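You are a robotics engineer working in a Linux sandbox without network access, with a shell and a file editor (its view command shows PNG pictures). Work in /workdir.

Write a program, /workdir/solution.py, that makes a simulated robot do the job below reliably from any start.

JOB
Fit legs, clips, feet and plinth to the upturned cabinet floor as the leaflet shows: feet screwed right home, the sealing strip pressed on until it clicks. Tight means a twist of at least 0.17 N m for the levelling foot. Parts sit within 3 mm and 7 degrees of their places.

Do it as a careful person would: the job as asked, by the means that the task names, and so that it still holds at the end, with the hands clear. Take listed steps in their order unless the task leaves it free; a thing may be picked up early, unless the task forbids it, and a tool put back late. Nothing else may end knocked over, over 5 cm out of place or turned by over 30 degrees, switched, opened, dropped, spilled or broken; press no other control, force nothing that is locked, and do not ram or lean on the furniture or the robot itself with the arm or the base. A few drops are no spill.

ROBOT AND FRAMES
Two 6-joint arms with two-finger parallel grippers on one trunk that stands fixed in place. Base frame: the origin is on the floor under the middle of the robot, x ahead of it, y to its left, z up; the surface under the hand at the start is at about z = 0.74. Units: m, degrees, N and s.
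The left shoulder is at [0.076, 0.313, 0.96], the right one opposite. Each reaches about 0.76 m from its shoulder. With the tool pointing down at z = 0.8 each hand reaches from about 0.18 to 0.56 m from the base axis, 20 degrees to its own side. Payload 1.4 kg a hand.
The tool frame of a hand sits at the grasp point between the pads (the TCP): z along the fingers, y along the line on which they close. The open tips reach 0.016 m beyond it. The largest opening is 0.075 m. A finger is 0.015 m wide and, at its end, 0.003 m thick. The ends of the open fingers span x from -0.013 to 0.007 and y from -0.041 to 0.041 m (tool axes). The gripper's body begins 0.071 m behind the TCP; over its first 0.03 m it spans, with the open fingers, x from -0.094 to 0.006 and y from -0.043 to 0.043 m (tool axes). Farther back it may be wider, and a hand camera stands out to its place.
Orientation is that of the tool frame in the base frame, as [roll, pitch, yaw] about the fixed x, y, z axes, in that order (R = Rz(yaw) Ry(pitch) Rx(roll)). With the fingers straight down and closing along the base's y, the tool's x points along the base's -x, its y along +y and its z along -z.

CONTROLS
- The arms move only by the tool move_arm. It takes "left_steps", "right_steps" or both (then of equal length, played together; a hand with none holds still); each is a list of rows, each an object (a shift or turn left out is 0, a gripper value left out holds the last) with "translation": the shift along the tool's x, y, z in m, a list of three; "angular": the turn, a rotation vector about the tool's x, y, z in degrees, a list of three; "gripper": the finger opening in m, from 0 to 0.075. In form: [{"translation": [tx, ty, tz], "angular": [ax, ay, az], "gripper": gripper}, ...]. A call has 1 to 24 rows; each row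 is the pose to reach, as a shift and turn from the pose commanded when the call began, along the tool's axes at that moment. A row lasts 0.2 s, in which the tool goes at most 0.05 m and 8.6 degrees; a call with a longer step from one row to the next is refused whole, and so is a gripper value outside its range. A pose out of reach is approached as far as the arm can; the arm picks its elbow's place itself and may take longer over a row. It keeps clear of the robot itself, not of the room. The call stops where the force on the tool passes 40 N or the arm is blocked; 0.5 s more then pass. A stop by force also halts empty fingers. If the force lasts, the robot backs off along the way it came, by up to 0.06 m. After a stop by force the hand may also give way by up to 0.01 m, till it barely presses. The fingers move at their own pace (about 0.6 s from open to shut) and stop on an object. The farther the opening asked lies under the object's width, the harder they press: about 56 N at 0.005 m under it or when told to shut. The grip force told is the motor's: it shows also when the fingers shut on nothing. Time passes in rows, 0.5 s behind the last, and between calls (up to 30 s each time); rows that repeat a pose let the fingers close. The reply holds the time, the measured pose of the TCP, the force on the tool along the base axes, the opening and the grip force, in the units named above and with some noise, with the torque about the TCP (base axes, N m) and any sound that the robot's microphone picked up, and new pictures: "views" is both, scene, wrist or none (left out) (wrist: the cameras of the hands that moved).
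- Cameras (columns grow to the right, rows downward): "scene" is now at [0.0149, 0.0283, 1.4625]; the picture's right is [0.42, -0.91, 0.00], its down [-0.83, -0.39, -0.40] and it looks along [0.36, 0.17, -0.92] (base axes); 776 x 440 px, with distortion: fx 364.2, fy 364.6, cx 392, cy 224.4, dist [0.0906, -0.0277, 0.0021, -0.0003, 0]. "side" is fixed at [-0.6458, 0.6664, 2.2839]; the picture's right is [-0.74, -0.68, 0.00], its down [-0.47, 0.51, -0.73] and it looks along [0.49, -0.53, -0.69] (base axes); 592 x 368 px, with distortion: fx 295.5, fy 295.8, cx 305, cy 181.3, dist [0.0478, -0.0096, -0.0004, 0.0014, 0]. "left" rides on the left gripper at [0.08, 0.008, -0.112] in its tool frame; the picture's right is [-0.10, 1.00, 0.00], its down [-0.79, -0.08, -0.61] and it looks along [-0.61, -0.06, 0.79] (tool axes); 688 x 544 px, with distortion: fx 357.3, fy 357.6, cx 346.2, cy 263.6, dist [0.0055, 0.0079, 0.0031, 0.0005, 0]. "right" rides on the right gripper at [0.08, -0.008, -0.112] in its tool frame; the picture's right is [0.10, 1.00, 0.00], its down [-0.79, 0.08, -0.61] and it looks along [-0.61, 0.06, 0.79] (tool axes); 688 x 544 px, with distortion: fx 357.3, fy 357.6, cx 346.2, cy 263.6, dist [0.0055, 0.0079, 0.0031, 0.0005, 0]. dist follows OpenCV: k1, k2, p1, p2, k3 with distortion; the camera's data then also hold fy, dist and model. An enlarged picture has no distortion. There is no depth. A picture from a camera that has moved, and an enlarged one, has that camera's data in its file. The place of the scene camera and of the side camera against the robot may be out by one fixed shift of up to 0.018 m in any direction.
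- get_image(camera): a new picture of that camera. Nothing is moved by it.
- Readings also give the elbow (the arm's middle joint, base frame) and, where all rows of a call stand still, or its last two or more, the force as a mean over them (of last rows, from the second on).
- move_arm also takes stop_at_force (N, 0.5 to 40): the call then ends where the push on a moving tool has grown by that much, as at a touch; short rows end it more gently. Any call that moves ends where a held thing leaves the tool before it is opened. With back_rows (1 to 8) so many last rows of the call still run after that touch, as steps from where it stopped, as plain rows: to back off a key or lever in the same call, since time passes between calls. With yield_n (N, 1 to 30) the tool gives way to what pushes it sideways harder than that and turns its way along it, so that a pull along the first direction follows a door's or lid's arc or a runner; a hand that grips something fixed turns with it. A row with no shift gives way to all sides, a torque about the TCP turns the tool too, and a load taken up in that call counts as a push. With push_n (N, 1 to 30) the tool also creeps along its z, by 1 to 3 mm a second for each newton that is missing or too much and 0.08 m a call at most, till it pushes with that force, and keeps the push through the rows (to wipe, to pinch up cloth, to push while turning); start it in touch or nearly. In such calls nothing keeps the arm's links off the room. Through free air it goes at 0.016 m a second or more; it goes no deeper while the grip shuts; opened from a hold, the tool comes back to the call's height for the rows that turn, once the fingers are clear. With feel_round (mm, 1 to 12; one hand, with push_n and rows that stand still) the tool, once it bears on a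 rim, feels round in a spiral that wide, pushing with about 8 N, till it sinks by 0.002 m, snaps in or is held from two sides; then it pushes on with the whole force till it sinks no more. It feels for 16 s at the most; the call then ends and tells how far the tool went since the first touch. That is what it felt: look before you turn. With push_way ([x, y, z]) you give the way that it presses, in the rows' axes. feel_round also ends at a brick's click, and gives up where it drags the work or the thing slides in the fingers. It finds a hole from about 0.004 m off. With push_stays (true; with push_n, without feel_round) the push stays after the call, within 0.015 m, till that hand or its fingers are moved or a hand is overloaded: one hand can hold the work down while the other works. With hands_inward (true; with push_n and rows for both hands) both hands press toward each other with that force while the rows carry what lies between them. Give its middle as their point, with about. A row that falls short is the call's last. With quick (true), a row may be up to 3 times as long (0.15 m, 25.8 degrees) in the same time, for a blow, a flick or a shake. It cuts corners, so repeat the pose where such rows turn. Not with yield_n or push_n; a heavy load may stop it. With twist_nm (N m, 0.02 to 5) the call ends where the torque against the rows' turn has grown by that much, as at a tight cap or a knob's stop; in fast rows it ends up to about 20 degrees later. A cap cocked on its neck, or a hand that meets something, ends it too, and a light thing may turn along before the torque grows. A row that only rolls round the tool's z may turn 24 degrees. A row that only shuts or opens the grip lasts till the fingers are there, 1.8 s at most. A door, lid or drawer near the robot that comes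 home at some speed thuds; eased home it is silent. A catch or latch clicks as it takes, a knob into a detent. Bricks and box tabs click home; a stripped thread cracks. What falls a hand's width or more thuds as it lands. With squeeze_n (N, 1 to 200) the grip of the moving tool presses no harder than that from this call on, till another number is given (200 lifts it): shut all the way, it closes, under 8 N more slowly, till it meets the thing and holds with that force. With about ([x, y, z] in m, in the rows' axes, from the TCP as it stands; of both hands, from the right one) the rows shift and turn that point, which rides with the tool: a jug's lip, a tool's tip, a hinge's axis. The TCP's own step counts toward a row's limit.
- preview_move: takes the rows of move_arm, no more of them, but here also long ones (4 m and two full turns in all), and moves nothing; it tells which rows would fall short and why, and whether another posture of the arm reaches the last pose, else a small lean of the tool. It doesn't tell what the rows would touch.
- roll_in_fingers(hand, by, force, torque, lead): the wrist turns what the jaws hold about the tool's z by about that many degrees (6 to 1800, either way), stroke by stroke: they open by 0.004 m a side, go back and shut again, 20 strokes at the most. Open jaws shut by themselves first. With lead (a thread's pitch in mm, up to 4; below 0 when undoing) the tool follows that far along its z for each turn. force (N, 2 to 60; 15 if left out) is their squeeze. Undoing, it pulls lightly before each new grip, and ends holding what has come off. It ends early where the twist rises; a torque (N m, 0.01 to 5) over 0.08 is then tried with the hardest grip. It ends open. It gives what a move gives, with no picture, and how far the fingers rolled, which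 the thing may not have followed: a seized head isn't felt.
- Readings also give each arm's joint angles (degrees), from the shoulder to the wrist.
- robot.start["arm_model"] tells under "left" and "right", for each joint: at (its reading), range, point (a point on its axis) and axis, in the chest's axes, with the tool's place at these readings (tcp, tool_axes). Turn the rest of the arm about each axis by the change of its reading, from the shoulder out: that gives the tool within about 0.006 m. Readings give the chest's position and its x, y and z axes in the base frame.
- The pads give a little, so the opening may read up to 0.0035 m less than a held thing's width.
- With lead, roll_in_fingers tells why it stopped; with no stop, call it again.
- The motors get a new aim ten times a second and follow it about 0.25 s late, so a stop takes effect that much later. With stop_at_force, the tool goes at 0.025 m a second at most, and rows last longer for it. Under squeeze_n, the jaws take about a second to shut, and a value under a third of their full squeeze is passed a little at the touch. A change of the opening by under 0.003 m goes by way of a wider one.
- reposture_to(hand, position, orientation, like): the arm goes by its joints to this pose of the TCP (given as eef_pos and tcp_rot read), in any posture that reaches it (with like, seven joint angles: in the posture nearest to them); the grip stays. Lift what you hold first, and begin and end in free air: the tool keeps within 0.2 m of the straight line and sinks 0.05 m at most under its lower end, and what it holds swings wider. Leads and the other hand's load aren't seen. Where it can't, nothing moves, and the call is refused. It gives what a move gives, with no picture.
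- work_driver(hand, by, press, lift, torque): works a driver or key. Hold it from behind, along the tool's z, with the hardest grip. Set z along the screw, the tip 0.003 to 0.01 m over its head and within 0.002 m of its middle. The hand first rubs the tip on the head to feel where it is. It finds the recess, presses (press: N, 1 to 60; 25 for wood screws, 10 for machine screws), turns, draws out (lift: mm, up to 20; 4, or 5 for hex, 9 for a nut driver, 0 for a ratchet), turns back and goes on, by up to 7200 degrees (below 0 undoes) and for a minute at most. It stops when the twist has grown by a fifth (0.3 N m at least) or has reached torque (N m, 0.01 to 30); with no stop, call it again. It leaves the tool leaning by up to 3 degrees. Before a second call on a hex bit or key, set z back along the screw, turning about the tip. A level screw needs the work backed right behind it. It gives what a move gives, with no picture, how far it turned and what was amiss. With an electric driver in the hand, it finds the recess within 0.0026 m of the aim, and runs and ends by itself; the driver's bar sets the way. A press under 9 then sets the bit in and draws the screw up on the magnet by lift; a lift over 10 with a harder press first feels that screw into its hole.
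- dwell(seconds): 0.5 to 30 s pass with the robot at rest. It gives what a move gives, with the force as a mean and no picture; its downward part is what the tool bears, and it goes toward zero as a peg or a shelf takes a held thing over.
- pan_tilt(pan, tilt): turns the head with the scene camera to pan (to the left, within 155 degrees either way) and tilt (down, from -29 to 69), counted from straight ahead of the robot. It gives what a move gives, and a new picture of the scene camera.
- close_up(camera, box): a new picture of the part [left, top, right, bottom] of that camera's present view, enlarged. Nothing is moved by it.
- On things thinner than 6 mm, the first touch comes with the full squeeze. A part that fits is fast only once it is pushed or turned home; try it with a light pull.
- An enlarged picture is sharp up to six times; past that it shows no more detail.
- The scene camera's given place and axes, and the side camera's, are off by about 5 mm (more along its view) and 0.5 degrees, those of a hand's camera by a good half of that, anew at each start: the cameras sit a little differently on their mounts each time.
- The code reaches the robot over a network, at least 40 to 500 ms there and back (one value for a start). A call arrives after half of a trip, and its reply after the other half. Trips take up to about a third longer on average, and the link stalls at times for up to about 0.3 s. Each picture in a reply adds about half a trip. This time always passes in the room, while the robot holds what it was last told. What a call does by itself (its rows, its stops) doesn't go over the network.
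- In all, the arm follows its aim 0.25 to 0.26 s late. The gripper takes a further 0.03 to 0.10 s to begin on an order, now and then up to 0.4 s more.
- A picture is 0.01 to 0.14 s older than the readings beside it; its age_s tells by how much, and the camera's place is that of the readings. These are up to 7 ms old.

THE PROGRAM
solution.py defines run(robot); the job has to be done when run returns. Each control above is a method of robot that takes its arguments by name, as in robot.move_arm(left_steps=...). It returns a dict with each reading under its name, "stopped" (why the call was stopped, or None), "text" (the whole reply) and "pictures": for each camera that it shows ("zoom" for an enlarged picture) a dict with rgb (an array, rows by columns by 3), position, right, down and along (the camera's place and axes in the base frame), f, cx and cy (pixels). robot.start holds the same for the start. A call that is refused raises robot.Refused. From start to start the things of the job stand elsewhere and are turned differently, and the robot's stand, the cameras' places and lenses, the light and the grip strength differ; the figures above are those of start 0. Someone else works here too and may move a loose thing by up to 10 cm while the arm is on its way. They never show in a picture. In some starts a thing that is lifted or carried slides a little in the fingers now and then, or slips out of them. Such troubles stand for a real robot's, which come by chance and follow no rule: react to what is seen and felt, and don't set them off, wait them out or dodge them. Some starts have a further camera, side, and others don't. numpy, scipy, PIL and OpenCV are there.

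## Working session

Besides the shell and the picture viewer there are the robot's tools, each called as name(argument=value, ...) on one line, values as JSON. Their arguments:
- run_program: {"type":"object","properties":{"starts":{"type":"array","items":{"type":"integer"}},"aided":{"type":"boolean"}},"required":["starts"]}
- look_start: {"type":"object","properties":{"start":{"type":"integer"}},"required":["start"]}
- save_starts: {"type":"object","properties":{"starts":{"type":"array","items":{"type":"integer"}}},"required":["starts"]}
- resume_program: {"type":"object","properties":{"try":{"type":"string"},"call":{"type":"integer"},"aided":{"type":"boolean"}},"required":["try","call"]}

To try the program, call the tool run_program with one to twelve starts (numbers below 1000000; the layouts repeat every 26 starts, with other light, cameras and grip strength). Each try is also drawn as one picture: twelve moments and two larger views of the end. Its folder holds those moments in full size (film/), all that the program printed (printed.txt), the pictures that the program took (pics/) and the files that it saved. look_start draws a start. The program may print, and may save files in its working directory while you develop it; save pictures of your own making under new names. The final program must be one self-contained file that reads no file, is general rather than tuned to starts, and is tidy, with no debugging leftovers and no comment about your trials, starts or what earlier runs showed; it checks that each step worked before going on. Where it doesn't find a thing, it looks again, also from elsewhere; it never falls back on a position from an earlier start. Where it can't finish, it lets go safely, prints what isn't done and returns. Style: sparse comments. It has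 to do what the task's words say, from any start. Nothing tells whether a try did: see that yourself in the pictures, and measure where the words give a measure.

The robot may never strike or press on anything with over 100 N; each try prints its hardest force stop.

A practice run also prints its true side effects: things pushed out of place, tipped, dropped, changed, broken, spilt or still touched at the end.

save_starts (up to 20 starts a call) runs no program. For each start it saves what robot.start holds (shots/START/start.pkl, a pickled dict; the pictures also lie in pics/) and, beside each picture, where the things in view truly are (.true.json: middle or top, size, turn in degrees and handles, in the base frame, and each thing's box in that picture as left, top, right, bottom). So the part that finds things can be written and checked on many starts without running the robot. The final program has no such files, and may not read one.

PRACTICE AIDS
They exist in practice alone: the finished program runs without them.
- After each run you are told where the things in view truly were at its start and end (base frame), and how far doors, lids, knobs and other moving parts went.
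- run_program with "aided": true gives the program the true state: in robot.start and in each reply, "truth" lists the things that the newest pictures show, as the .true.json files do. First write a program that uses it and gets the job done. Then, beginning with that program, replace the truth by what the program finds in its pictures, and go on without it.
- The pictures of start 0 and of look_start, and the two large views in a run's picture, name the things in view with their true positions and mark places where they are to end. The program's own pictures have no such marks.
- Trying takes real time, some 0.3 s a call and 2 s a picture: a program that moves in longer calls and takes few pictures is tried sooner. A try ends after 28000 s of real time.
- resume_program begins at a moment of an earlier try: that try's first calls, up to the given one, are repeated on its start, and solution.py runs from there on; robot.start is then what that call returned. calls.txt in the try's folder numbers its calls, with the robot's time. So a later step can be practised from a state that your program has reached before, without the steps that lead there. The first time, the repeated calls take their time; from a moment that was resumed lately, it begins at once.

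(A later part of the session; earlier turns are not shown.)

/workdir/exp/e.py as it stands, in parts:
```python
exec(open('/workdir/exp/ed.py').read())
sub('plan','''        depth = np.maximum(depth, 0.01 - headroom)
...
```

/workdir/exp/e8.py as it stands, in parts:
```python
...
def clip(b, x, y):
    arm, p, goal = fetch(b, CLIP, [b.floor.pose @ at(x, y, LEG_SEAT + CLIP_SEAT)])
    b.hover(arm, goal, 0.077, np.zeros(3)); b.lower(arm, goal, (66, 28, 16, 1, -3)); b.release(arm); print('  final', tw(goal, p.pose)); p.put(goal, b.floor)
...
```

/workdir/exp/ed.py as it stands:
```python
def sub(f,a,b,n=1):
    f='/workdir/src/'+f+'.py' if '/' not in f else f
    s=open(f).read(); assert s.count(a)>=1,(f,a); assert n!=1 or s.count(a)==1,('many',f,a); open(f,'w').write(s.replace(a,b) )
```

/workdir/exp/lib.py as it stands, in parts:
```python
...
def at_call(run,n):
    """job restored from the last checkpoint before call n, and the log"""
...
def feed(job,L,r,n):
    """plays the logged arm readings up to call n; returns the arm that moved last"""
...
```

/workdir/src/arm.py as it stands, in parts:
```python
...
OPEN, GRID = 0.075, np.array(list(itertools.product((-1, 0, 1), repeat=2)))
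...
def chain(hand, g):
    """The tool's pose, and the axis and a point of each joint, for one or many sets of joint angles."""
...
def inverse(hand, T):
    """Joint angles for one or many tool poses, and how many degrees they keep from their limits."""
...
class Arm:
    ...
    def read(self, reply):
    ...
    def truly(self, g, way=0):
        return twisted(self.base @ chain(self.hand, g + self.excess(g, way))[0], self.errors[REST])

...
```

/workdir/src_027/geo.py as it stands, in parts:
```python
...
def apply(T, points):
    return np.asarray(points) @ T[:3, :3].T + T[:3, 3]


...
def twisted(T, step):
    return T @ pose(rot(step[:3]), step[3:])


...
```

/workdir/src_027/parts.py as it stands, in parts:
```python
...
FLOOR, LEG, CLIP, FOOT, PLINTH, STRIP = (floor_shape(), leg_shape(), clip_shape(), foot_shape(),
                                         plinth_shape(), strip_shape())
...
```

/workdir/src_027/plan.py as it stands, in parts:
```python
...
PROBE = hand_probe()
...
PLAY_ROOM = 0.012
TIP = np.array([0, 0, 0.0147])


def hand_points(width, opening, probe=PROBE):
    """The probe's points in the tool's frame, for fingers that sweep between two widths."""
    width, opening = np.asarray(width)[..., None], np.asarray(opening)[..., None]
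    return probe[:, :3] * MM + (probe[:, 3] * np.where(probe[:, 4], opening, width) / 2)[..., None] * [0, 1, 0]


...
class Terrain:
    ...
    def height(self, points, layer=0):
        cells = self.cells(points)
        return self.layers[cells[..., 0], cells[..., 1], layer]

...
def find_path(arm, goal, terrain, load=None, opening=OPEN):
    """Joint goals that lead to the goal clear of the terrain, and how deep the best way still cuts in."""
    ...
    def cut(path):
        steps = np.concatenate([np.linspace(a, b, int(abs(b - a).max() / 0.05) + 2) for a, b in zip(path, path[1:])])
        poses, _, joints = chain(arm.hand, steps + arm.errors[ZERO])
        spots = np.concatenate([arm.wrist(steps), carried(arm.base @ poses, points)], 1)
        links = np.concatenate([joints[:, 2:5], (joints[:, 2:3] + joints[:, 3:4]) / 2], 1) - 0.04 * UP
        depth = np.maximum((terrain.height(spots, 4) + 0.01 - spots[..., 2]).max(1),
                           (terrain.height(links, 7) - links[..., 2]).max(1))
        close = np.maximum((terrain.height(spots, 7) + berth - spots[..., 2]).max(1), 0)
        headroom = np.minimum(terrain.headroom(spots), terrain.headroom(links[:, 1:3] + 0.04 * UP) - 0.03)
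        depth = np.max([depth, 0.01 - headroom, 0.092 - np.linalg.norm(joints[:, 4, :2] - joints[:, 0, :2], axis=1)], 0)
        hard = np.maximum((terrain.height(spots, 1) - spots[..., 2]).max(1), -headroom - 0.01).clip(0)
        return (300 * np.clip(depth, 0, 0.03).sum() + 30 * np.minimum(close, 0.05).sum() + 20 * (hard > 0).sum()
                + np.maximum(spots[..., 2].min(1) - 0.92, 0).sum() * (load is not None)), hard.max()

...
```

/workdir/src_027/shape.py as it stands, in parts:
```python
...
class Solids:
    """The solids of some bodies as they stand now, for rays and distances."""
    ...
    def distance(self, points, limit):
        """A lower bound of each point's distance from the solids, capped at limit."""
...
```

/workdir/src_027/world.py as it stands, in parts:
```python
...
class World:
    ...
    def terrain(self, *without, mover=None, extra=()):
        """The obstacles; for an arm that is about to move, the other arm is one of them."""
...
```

```bash
cd /workdir; python3 - <<'EOF'
exec(open('/workdir/exp/lib.py').read())
np.set_printoptions(precision=0,suppress=True,linewidth=200)
job,L,r=at_call('027_start23',507); w=job.world; arm=w.arms['left']; ter=w.terrain(mover=arm)
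pl=[p for p in w.parts if p.shape is PLINTH]
for n in (508,509):
    e=L[n]; S=chain('left',arm.sent)[0]
    for st in e['kw']['left_steps']:
        g=inverse('left',twisted(S,np.r_[np.radians(st['angular']),st['translation']]))[0]; T=arm.truly(g)
        pts=apply(T,hand_points(OPEN,OPEN)); 
        print(np.degrees(g),T[:3,3]*1e3,'dist %.1f'%(Solids(pl).distance(pts,1.0).min()*1e3),'half %.1f'%(Solids(pl).distance(pts[::2],1.0).min()*1e3),'over',np.array([(pts[::2,2]-ter.height(pts[::2],l)).min() for l in (0,1,4,7)])*1e3)
    feed(job,L,r,n)
print(PROBE[:24]); print(len(PROBE))
EOF
```

```text
[-50.  17.  96.  61.   1.  53.] [307.  58. 921.] dist 395.4 half 397.2 over [33. 33. 32. 32.]
[-45.  16.  95.  60.   2.  51.] [330.  70. 932.] dist 376.2 half 379.2 over [45. 43. 43. 42.]
[-40.  16.  94.  60.   2.  49.] [352.  85. 944.] dist 353.3 half 357.2 over [116. 102.  76.  53.]
[-36.  15.  92.  59.   3.  46.] [374. 102. 957.] dist 330.6 half 335.2 over [177. 177. 177. 101.]
[-31.  14.  91.  58.   3.  44.] [393. 122. 969.] dist 308.2 half 313.3 over [189. 189. 184. 173.]
[-26.  13.  89.  58.   4.  42.] [412. 144. 983.] dist 286.4 half 291.6 over [202. 202. 202. 172.]
[-22.  12.  88.  57.   4.  40.] [428. 168. 997.] dist 270.1 half 270.1 over [215. 215. 215. 196.]
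[-17.  11.  86.  56.   4.  37.] [ 443.  193. 1011.] dist 253.4 half 253.4 over [194. 188. 170. 138.]
[-12.  11.  85.  56.   5.  35.] [ 455.  221. 1025.] dist 240.2 half 240.2 over [184. 182. 163. 146.]
[-8. 10. 83. 55.  5. 33.] [ 465.  249. 1040.] dist 229.4 half 229.4 over [223. 223. 161. 145.]
[-3.  9. 82. 55.  6. 31.] [ 471.  279. 1056.] dist 226.1 half 230.7 over [160. 160. 160. 160.]
[ 2. 13. 80. 54.  6. 28.] [ 483.  310. 1040.] dist 194.6 half 199.4 over [172. 162. 146. 146.]
[ 6. 16. 79. 53.  7. 26.] [ 491.  343. 1023.] dist 162.5 half 165.4 over [247. 245. 243. 156.]
[11. 20. 78. 53.  7. 24.] [ 497.  377. 1005.] dist 141.1 half 141.1 over [245. 245. 240. 234.]
[16. 24. 76. 52.  8. 22.] [498. 412. 986.] dist 120.8 half 120.8 over [228. 228. 223. 216.]
[20. 27. 75. 52.  8. 19.] [496. 447. 966.] dist 99.8 half 99.8 over [199. 199. 198. 198.]
[25. 31. 73. 51.  8. 17.] [490. 482. 945.] dist 78.0 half 78.1 over [176. 176. 176.  80.]
[30. 35. 72. 51.  9. 15.] [481. 516. 924.] dist 55.6 half 55.8 over [55. 55. 55. 55.]
[34. 39. 70. 50.  9. 13.] [468. 550. 902.] dist 32.6 half 32.8 over [110. 110.  48.  32.]
[39. 42. 69. 49. 10. 10.] [451. 582. 880.] dist 18.5 half 18.5 over [22. 21. 18. 18.]
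[44. 46. 67. 49. 10.  8.] [431. 612. 857.] dist 4.4 half 5.5 over [48. 35. -4. -4.]
[48. 50. 66. 48. 11.  6.] [408. 640. 833.] dist 19.7 half 26.7 over [43. 43. 42.  2.]
[48. 50. 66. 48. 11.  6.] [408. 640. 833.] dist 19.7 half 26.7 over [43. 43. 42.  2.]
[48. 50. 66. 48. 11.  6.] [408. 640. 833.] dist 19.7 half 26.7 over [43. 43. 42.  2.]
[[ -6.   0.  15.  -1.   0.   0.]
 [ -6.  -3.  15.  -1.   1.   0.]
 [ -6.   0.  15.   1.   0.   0.]
 [ -6.   3.  15.   1.   1.   0.]
 [ -2.   0.  15.  -1.   0.   0.]
 [ -2.  -3.  15.  -1.   1.   0.]
 [ -2.   0.  15.   1.   0.   0.]
 [ -2.   3.  15.   1.   1.   0.]
 [  2.   0.  15.  -1.   0.   0.]
 [  2.  -3.  15.  -1.   1.   0.]
 [  2.   0.  15.   1.   0.   0.]
 [  2.   3.  15.   1.   1.   0.]
 [  6.   0.  15.  -1.   0.   0.]
 [  6.  -3.  15.  -1.   1.   0.]
 [  6.   0.  15.   1.   0.   0.]
 [  6.   3.  15.   1.   1.   0.]
 [-12.   0.   7.  -1.   0.   0.]
 [-12.  -4.   7.  -1.   1.   0.]
 [-12.   0.   7.   1.   0.   0.]
 [-12.   4.   7.   1.   1.   0.]
 [ -6.   0.   7.  -1.   0.   0.]
 [ -6.  -4.   7.  -1.   1.   0.]
 [ -6.   0.   7.   1.   0.   0.]
 [ -6.   4.   7.   1.   1.   0.]]
320
```

```bash
cd /workdir; python3 exp/dry.py 027_start23 q | tail -3; python3 - <<'EOF'
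exec(open('/workdir/exp/ed.py').read())
sub('plan',"int(abs(b - a).max() / 0.05) + 2)","int(abs((b - a) * LEVERS).max() / 0.012) + 2)")
sub('plan',"""        return (300 * np.clip(depth, 0, 0.03).sum() + 30 * np.minimum(close, 0.05).sum() + 20 * (hard > 0).sum()
                + np.maximum(spots[..., 2].min(1) - 0.92, 0).sum() * (load is not None)), hard.max()""","""        return (200 * np.clip(depth, 0, 0.03).sum() + 15 * np.minimum(close, 0.05).sum() + 10 * (hard > 0).sum()
                + 0.5 * np.maximum(spots[..., 2].min(1) - 0.92, 0).sum() * (load is not None)), hard.max()""")
sub('plan',"TIP = np.array([0, 0, 0.0147])\n","TIP = np.array([0, 0, 0.0147])\nLEVERS = np.array([0.55, 0.55, 0.45, 0.3, 0.25, 0.2])\n")
EOF
python3 exp/dry.py 027_start23 q | tail -8;  python3 - <<'EOF'
exec(open('/workdir/exp/lib.py').read())
np.set_printoptions(precision=0,suppress=True,linewidth=200)
job,L,r=at_call('027_start23',507); w=job.world; arm=w.arms['left']; ter=w.terrain(mover=arm)
pl=[p for p in w.parts if p.shape is PLINTH]
path,d=find_path(arm,np.radians([48,50,66,48,11,6]),ter)
path=[arm.goal]+list(path); print(np.degrees(path),d)
st=np.concatenate([np.linspace(a,b,60) for a,b in zip(path,path[1:])])
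print(min(Solids(pl).distance(apply(arm.truly(g),hand_points(OPEN,OPEN)),1.0).min() for g in st)*1e3)
EOF
```

```text
[457 763] SCREW left 216 tilt 10
All parts are fitted.
027_start23 calls 586 sim 984 cpu 71
[137 211] FETCH clip [ 0.2  -0.05  0.76] left cost 20.7
[147 224] DELIVER clip left [('insert', 13.9)]
[188 285] SCREW left 228 tilt 0
[276 438] SCREW left 234 tilt 0
[364 595] SCREW left 228 tilt 0
[457 763] SCREW left 216 tilt 10
All parts are fitted.
027_start23 calls 586 sim 984 cpu 79
[[-54.  19.  98.  61.   1.  56.]
 [ -3.   9.  82.  55.   6.  31.]
 [ 48.  50.  66.  48.  11.   6.]] 0.0
-0.1143709209016075
```

```bash
cd /workdir && wc -l src/* && cat src/plan.py && cat hooks.py && cat build.sh
```

```text
   326 src/arm.py
   308 src/find.py
   116 src/geo.py
   780 src/job.py
   120 src/parts.py
   304 src/plan.py
   168 src/shape.py
   302 src/vision.py
   360 src/world.py
  2784 total


# ---------------------------------------------------------------- grasps and paths

def hand_probe():
    """Points on the hand: place (mm), the finger they ride on, how far open, and the room they need (mm)."""
    rows = []
    heights, *outline = np.array(FINGER[::-1]).T
    for z in (14.7, 7, -3, -15, -28, -42, -49, -55, -69):
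        a, b, thick = (np.interp(z, heights, part) for part in outline)
        for x, side in itertools.product(np.linspace(a, b, int((b - a) / (7 - z / 8)) + 2), (-1, 1)):
            need = max(0, -z / 10)
            rows += [(x, 0, z, side, 0, need), (x, side * thick, z, side, 1, need)]
    for x, y in itertools.product(np.linspace(-94, 8, 6), np.linspace(-1, 1, 5)):
        rows += [(x, 45 * y, -69, 0, 0, 8), (x, 62 * y, -102, 0, 0, 10)]
    for z, t in itertools.product((-125, -160, -195), np.arange(6) * math.pi / 3):
        rows.append((-44 + 36 * math.cos(t), 36 * math.sin(t), z, 0, 0, 12))
    rows += [(x, y, z, 0, 0, 8) for x, y, z in itertools.product((64, 98), (-22, 0, 22), (-96, -130))]
    rows += [(x, 0, -118, 0, 0, 10) for x in (20, 42)]
    return np.array(rows, float)


PROBE = hand_probe()
NEED = PROBE[:, 5] * MM
PLAY_ROOM = 0.012
TIP = np.array([0, 0, 0.0147])
LEVERS = np.array([0.55, 0.55, 0.45, 0.3, 0.25, 0.2])


def hand_points(width, opening, probe=PROBE):
    """The probe's points in the tool's frame, for fingers that sweep between two widths."""
    width, opening = np.asarray(width)[..., None], np.asarray(opening)[..., None]
    return probe[:, :3] * MM + (probe[:, 3] * np.where(probe[:, 4], opening, width) / 2)[..., None] * [0, 1, 0]


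@functools.lru_cache(None)
def surface(shape, step=0.012):
    """Points along the edges of a shape, and across it."""
    points = np.concatenate([shape.lines[:, :3], shape.corners, shape.centres])
    return points[np.unique((points / step).round(), axis=0, return_index=True)[1]]


def fewest(costs, count):
    order = np.argsort(costs)[:count]
    return order[np.isfinite(costs[order])]


class Grasps:
    """Ways to hold a part: the tool's pose in the part's frame, the width between the pads, and a cost.
    The hand, so far open, may start askew of that pose; the part then turns to it as the fingers shut."""

    def __init__(self, poses, widths, costs, starts, openings):
        self.poses, self.widths, self.costs, self.starts, self.openings = poses, widths, costs, starts, openings

    def __getitem__(self, index):
        return Grasps(*(values[index] for values in vars(self).values()))

    def __add__(self, other):
        return Grasps(*map(np.concatenate, zip(vars(self).values(), vars(other).values())))

    def dearer(self, costs):
        return Grasps(self.poses, self.widths, self.costs + costs, self.starts, self.openings)

    def best(self, count, chance=0):
        return self[fewest(self.costs + chance * DICE.random(len(self.costs)), count)]

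    def play(self, shape):
        """The room between the open fingers and the part; 0 where the hand, open or shut, would be in its way."""
        solids = Solids([Frame(np.eye(4), None, shape)])
        shut, wide = (solids.distance(carried(poses, hand_points(widths, widths)).reshape(-1, 3), 0.01).reshape(-1, len(PROBE))
                      for poses, widths in ((self.poses, self.widths + 0.002), (self.starts, self.openings)))
        return wide.min(1).clip(0) * (shut > np.where(PROBE[:, 3], 0, 0.004)).all(1)


def grasp_table(rows, rolls=0):
    """Grasps from rows of: a spot between the pads, the hand's turn and tilt, the TCP's depth short of it, width, cost."""
    rows = np.array(rows, float)
    turn, tilt, depth, width, cost = rows.T[3:]
    poses = np.tile(np.eye(4), (len(rows), 1, 1))
    poses[:, :3, :3] = Rotation.from_euler('yzx', np.column_stack([180 - tilt, turn, rolls + 0 * turn]), degrees=True).as_matrix()
    poses[:, :3, 3] = (rows[:, :3] - depth[:, None] * poses[:, :3, 2]) * MM
    return Grasps(poses, width * MM, cost, poses.copy(), width * MM + PLAY_ROOM)


@functools.lru_cache(None)
def usual_grasps(shape):
    every, turns, tilts = itertools.product, range(0, 360, 15), range(-180, 180, 15)

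    def slant(tilt):
        return (math.sin(math.radians(tilt)) / 0.8) ** 2

    if shape is LEG:
        rows = [(0, 0, 66, turn, tilt, depth, 27.8, depth / 12 + (tilt / 70) ** 2)
                for turn, tilt, depth in every(turns, tilts, (1, 8)) if abs(tilt) <= (135 if depth > 1 else 60)]
    elif shape is CLIP:
        rows = [(0, -5.65 * ends, z, turn, tilt, 7, 40 + 11.3 * ends, ends + abs(z - 10) / 5 + slant(tilt))
                for (turn, ends), tilt, z in every(((0, 1), (90, 0), (180, 1), (270, 0)), range(-180, 180, 10), (3, 6, 8, 10, 12, 14, 17))]
    elif shape is FOOT:
        rows = [(0, 0, z, turn, tilt, depth, 49, (min(abs(tilt), 90) / 70) ** 2 + (z - 24) / 2)
                for turn, tilt, (z, depth) in every(turns, tilts, ((24, 3), (26, 8))) if z == 24 or abs(tilt) < 90]
        rows += [(0, 0, 10, turn, tilt, 8, 36.1, 1) for turn, tilt in every(turns, tilts) if abs(tilt) >= 135]
    elif shape is PLINTH:
        rows = [(x, -8, z, turn, tilt, 0, 16, (x / 50) ** 2 + slant(tilt))
                for turn, tilt, x, z in every((0, 180), tilts, range(-135, 136, 15), (14, 86)) if (abs(tilt) <= 90) == (z > 50)]
    else:
        rows = [(x, 0, z, turn, tilt, 9, 22.6, (x / 70) ** 2 + abs(z - 7) / 4 + slant(tilt))
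                for turn, tilt, x, z in every((0, 180), tilts, range(-100, 101, 25), (5, 7, 9))]
    grasps = grasp_table(rows)
    return grasps[grasps.play(shape) > 0]


@functools.lru_cache(None)
def alike(shape):
    """Which usual grasp each one becomes when the part is turned to where it looks the same."""
    poses = usual_grasps(shape).poses
    tree = KDTree(poses.reshape(-1, 16))
    return np.array([tree.query((same @ poses).reshape(-1, 16))[1] for same in SAME[shape]])


# Where else a part can be pinched: a box of spots, the hand's turns and roll, the width, whether a square's, the skew.
ROUND = range(0, 360, 2)
PINCHES = {
    LEG: [((0, 0, 50), (0, 0, 78), ROUND, 0, 27.8, 0, 5), ((0, 0, 85), (0, 0, 91), ROUND, 0, 21.7, 0, 4),
          ((0, 0, 24), (0, 0, 40), ROUND, 0, 30, 1, 5), ((0, 0, 6), (0, 0, 13), ROUND, 0, 22.1, 1, 5)],
    CLIP: [((0, -12, 7), (0, 12, 13), (90, 270), 0, 40, 0, 9), ((-3, -5.65, 7), (3, -5.65, 13), (0, 180), 0, 51.3, 0, 7)],
    FOOT: [((0, 0, 23), (0, 0, 25), ROUND, 0, 49, 0, 5), ((0, 0, 6), (0, 0, 13), ROUND, 0, 36.1, 0, 5)],
    PLINTH: [((-140, -8, z - 6), (140, -8, z + 6), (0, 180), 0, 16, 0, 2) for z in (16, 84)]
    + [((x, 5, 22), (x, 7, 52), (90, 270), 0, 29.2, 0, 3) for x in (-105, 105)],
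    STRIP: [((-120, 0, 6), (120, 0, 8), (0, 180), 0, 22.6, 0, 3), ((-120, 0, 7), (120, 0, 7), (0, 180), 90, 14, 0, 3)]}


def odd_grasps(part, terrain, seed):
    """Many more grasps, for a part that is hard to get at: those from above whose fingertips are free."""
    dice, rows, skews, count = np.random.default_rng(seed), [], [], 120000 // len(PINCHES[part.shape])
    for low, high, turns, _, width, square, skew in PINCHES[part.shape]:
        spots, turn, depth = dice.uniform(low, high, (count, 3)), dice.choice(turns, count), dice.uniform(0, 16, count)
        lever = np.linalg.norm(spots * MM - part.shape.middle, axis=1) / part.shape.radius
        skews.append(dice.normal(0, skew, (count, 3)) * [1, 0, 1])
        cornered = square * abs(np.sin(np.radians(2 * turn)))
        cost = 3 + (depth / 10) ** 4 + 6 * lever ** 2 + 6 * cornered ** 2 + (skews[-1] ** 2).sum(1) / skew ** 2 / 3
        rows.append(np.column_stack([spots, turn, dice.uniform(-180, 180, count), depth, width * np.sqrt(1 + cornered), cost]))
    grasps = grasp_table(np.concatenate(rows), np.repeat([pinch[3] for pinch in PINCHES[part.shape]], count))
    grasps.starts[:, :3, :3] = grasps.poses[:, :3, :3] @ Rotation.from_rotvec(np.concatenate(skews), True).as_matrix()
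    grasps.starts[:, :3, 3] += 0.008 * (grasps.poses - grasps.starts)[:, :3, 2]
    grasps.openings = grasps.widths + dice.uniform(0.005, 0.02, len(grasps.widths))
    grasps = grasps[grasps.starts[:, :3, 2] @ part.pose[2, :3] < 0]
    tips = carried(part.pose @ grasps.starts, hand_points(grasps.widths, grasps.openings, PROBE[PROBE[:, 2] > 14]))
    return grasps[(terrain.height(tips) < tips[..., 2]).all(1)]


class Terrain:
    """The height of all that stands on the table, also widened by each of several margins."""

    CELL, CORNER, SIZE = 0.002, np.array([-0.2, -0.75]), np.array([560, 880])
    MARGINS = np.array([0, 1, 2, 3, 5, 7, 10, 14]) * CELL

    def __init__(self, bodies, overhead):
        self.overhead = Solids(overhead)
        height = np.full(self.SIZE, TABLE_Z, np.float32)
        for body in bodies:
            T = body.pose
            for planes, (_, corners) in zip(body.shape.planes @ inv(T), body.shape.solids):
                cells = self.cells(apply(T, corners))
                (x0, y0), (x1, y1) = cells.min(0), cells.max(0) + 1
                x, y = (self.CORNER[i] + self.CELL * np.arange(a, b) for i, (a, b) in enumerate(((x0, x1), (y0, y1))))
                top, bottom = 9.0, -9.0
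                for a, b, c, d in planes[planes[:, :3].any(1)]:
                    level = (0.0004 - d - a * x[:, None] - b * y) / (c if abs(c) > 1e-6 else 1e-6)
                    top, bottom = (top, np.maximum(bottom, level)) if c < -1e-6 else (np.minimum(top, level), bottom)
                np.maximum(height[x0:x1, y0:y1], np.where(top > bottom, top, 0), out=height[x0:x1, y0:y1])
        layers = [height]
        for step in range(1, 15):
            height = cv2.dilate(height, cv2.getStructuringElement(cv2.MORPH_RECT if step % 2 else cv2.MORPH_CROSS, (3, 3)))
            if np.isclose(self.MARGINS, step * self.CELL).any():
                layers.append(height)
        self.layers = np.stack(layers, -1)

    def cells(self, points):
        return np.clip(np.rint((points[..., :2] - self.CORNER) / self.CELL).astype(int), 0, self.SIZE - 1)

    def height(self, points, layer=0):
        cells = self.cells(points)
        return self.layers[cells[..., 0], cells[..., 1], layer]

    def room(self, points, need):
        """The least level room round each set of points beyond what they need; below 0 where they touch."""
        free = (self.height(points, slice(None)) < (points[..., 2] - need - 0.0015)[..., None]).sum(-1)
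        return np.minimum((np.append(-0.004, self.MARGINS)[free] - need).min(-1), self.headroom(points))

    def headroom(self, points):
        """The least room that each set of points keeps from the walls and the robot itself."""
        return self.overhead.distance(points.reshape(-1, 3), 0.06).reshape(points.shape[:-1]).min(-1, initial=1) - 0.022


def way_out(poses):
    """The direction in which the open hand leaves a grasp: upward between the pads' planes, or backward."""
    closing = poses[..., :3, 1]
    up = UP - closing * closing[..., 2:]
    return unit(np.where(abs(closing[..., 2:]) < 0.5, up, -poses[..., :3, 2]))


def pose_costs(arm, poses, widths, openings, terrain, rise):
    """How awkward each tool pose is for the arm; infinite where it is out of reach or touches something."""
    out = way_out(poses)
    raised = poses.copy()
    raised[:, :3, 3] += rise * out
    g, room = arm.roughly(poses)
    room = np.minimum(room, arm.roughly(raised)[1] + 2)
    gazing_off = np.clip(poses[:, 2, :3] @ [-0.61, 0, 0.79] + 0.6, 0, 0.6)
    costs = np.where(room > 3, 12 / np.maximum(room, 3) + (g[:, 4] / 1.2) ** 2 + 6 * gazing_off, np.inf)
    some = np.flatnonzero(room > 3)
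    for chunk in np.array_split(some, len(some) // 400 + 1):
        points = carried(poses[chunk], hand_points(widths[chunk], openings[chunk]))
        free = np.minimum(terrain.room(points, NEED), terrain.room(arm.wrist(g[chunk]), 0.012))
        slanted = np.flatnonzero((out[chunk, 2] < 0.98) & (free >= 0))
        for share in (0.4, 1.0):
            moved = points[slanted] + share * rise * out[chunk][slanted, None]
            free[slanted] = np.minimum(free[slanted], terrain.room(moved, NEED))
        costs[chunk] += np.where(free >= 0, 0.008 / np.maximum(free, 0.0007), np.inf)
    return costs


def find_path(arm, goal, terrain, load=None, opening=OPEN):
    """Joint goals that lead to the goal clear of the terrain, and how deep the best way still cuts in."""
    points, start = hand_points(opening, opening)[::2], arm.goal
    berth = np.full(len(arm.wrist(start)) + len(points), 0.035)
    if load is not None:
        points = np.concatenate([points, held := apply(load.local, surface(load.shape))])
        berth = np.append(berth, 0.03 + 0.17 * np.linalg.norm(held, axis=1))

    def cut(path):
        steps = np.concatenate([np.linspace(a, b, int(abs((b - a) * LEVERS).max() / 0.012) + 2) for a, b in zip(path, path[1:])])
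        poses, _, joints = chain(arm.hand, steps + arm.errors[ZERO])
        spots = np.concatenate([arm.wrist(steps), carried(arm.base @ poses, points)], 1)
        links = np.concatenate([joints[:, 2:5], (joints[:, 2:3] + joints[:, 3:4]) / 2], 1) - 0.04 * UP
        depth = np.maximum((terrain.height(spots, 4) + 0.01 - spots[..., 2]).max(1),
                           (terrain.height(links, 7) - links[..., 2]).max(1))
        close = np.maximum((terrain.height(spots, 7) + berth - spots[..., 2]).max(1), 0)
        headroom = np.minimum(terrain.headroom(spots), terrain.headroom(links[:, 1:3] + 0.04 * UP) - 0.03)
        depth = np.max([depth, 0.01 - headroom, 0.092 - np.linalg.norm(joints[:, 4, :2] - joints[:, 0, :2], axis=1)], 0)
        hard = np.maximum((terrain.height(spots, 1) - spots[..., 2]).max(1), -headroom - 0.01).clip(0)
        return (200 * np.clip(depth, 0, 0.03).sum() + 15 * np.minimum(close, 0.05).sum() + 10 * (hard > 0).sum()
                + 0.5 * np.maximum(spots[..., 2].min(1) - 0.92, 0).sum() * (load is not None)), hard.max()

    def raised(g, rise, back):
        T = chain(arm.hand, g)[0]
        higher, room = inverse(arm.hand, shifted(T, rise * UP - back * unit((T[:3, 3] - root(arm.hand)) * [1, 1, 0])))
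        return higher if room > 1 else g - [0, 2.2 * rise, 0, 0, 0, 0]

    paths = [[start, goal]]
    for rise, back in ((0.04, 0), (0.08, 0), (0.08, 0.06), (0.14, 0.03), (0.2, 0.08), (0.03, -0.05)):
        first, last = raised(start, rise, back), raised(goal, rise, back)
        paths += [[start, first, goal], [start, last, goal], [start, first, last, goal],
                  [start, raised((start + goal) / 2, rise, back), goal],
                  [start, first, raised((start + goal) / 2, rise + 0.04, back + 0.03), last, goal]]

    def length(path):
        return np.linalg.norm(np.diff(path, axis=0) * [1.5, 1.5, 1.5, 0.7, 0.7, 0.5], axis=1).sum()

    def detour(path):
        i = DICE.integers(1, len(path))
        via = path[i - 1] + DICE.random() * (path[i] - path[i - 1]) + DICE.normal(0, 0.4 * DICE.random(), 6)
        return path[:i] + [np.clip(via, LOW + 0.03, HIGH - 0.03)] + path[i + (i < len(path) - 1 and DICE.random() < 0.5):]

    least, depth, best = np.inf, 0, None
    for _ in range(15):
        for path in sorted(paths, key=length):
            if length(path) < least:
                cost, deep = cut(path)
                if length(path) + cost < least:
                    least, depth, best = length(path) + cost, deep, path
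        if depth <= 0:
            break
        paths = [detour(best) for _ in range(40)]
    return best[1:], depth


def viewpoints(arm, points, worth, distance, terrain, solids, shunned=()):
    """The tool poses from which the hand's camera sees the most worth of these points, each with its score."""
    count = 4000
    aims = points[DICE.choice(len(points), count, p=worth / worth.sum())]
    back = unit(UP + DICE.normal(size=(count, 3)) * [0.45, 0.45, 0])
    right = unit(np.cross(DICE.normal(size=(count, 3)), back))
    cameras = np.tile(np.eye(4), (count, 1, 1))
    cameras[:, :3, :3] = np.stack([right, np.cross(right, back), -back], -1) @ rx(-19)
    cameras[:, :3, 3] = aims + back * distance * DICE.uniform(0.85, 1.2, (count, 1))
    g, room = arm.roughly(cameras @ arm.tool.local)
    good = np.flatnonzero(room > 8)
    spots = np.concatenate([arm.wrist(g[good]), carried(cameras[good] @ arm.tool.local, hand_points(OPEN, OPEN)[::2])], 1)
    good = good[(terrain.room(spots, 0.03) > -0.01) & (terrain.headroom(spots) > 0.02)]
    if not len(good):
        return []
    q = carried(np.linalg.inv(cameras[good]), points)
    u, v = q[..., 0] / np.maximum(q[..., 2], 0.01), q[..., 1] / np.maximum(q[..., 2], 0.01)
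    seen = (abs(u) < 0.85) & (abs(v) < 0.62) & (v < -0.2 + 2 * np.maximum(abs(u) - 0.3, 0))
    sharp = np.minimum(distance / np.linalg.norm(q, axis=-1), 1) ** 2
    fresh = np.minimum(cdist(cameras[good, :3, 3], [arm.camera.pose[:3, 3], *shunned]) / 0.12, 1).prod(1)
    scores = (seen * sharp) @ worth * fresh / (1 + 0.1 * np.linalg.norm(g[good] - arm.goal, axis=1))
    options = []
    for i in np.argsort(-scores)[:60]:
        sight = points - cameras[good[i], :3, 3]
        open_view = seen[i] & (solids.cast(cameras[good[i], :3, 3], unit(sight))[0] > np.linalg.norm(sight, axis=1) - 0.01)
        options.append((scores[i] * (open_view @ worth) / (seen[i] @ worth + 1e-9), cameras[good[i]] @ arm.tool.local))
    return sorted(options, key=lambda option: -option[0])
if START in (19, 21, 12): job.slots[-2].aim = 3.0
if START in (20, 23, 4): job.slots[-1].aim = 4.0
#!/bin/bash
cd /workdir; cat src/{geo,shape,vision,parts,arm,plan,find,world,job}.py "$@" > solution.py; python3 -c "import ast;ast.parse(open('solution.py').read())"; wc -l solution.py
```

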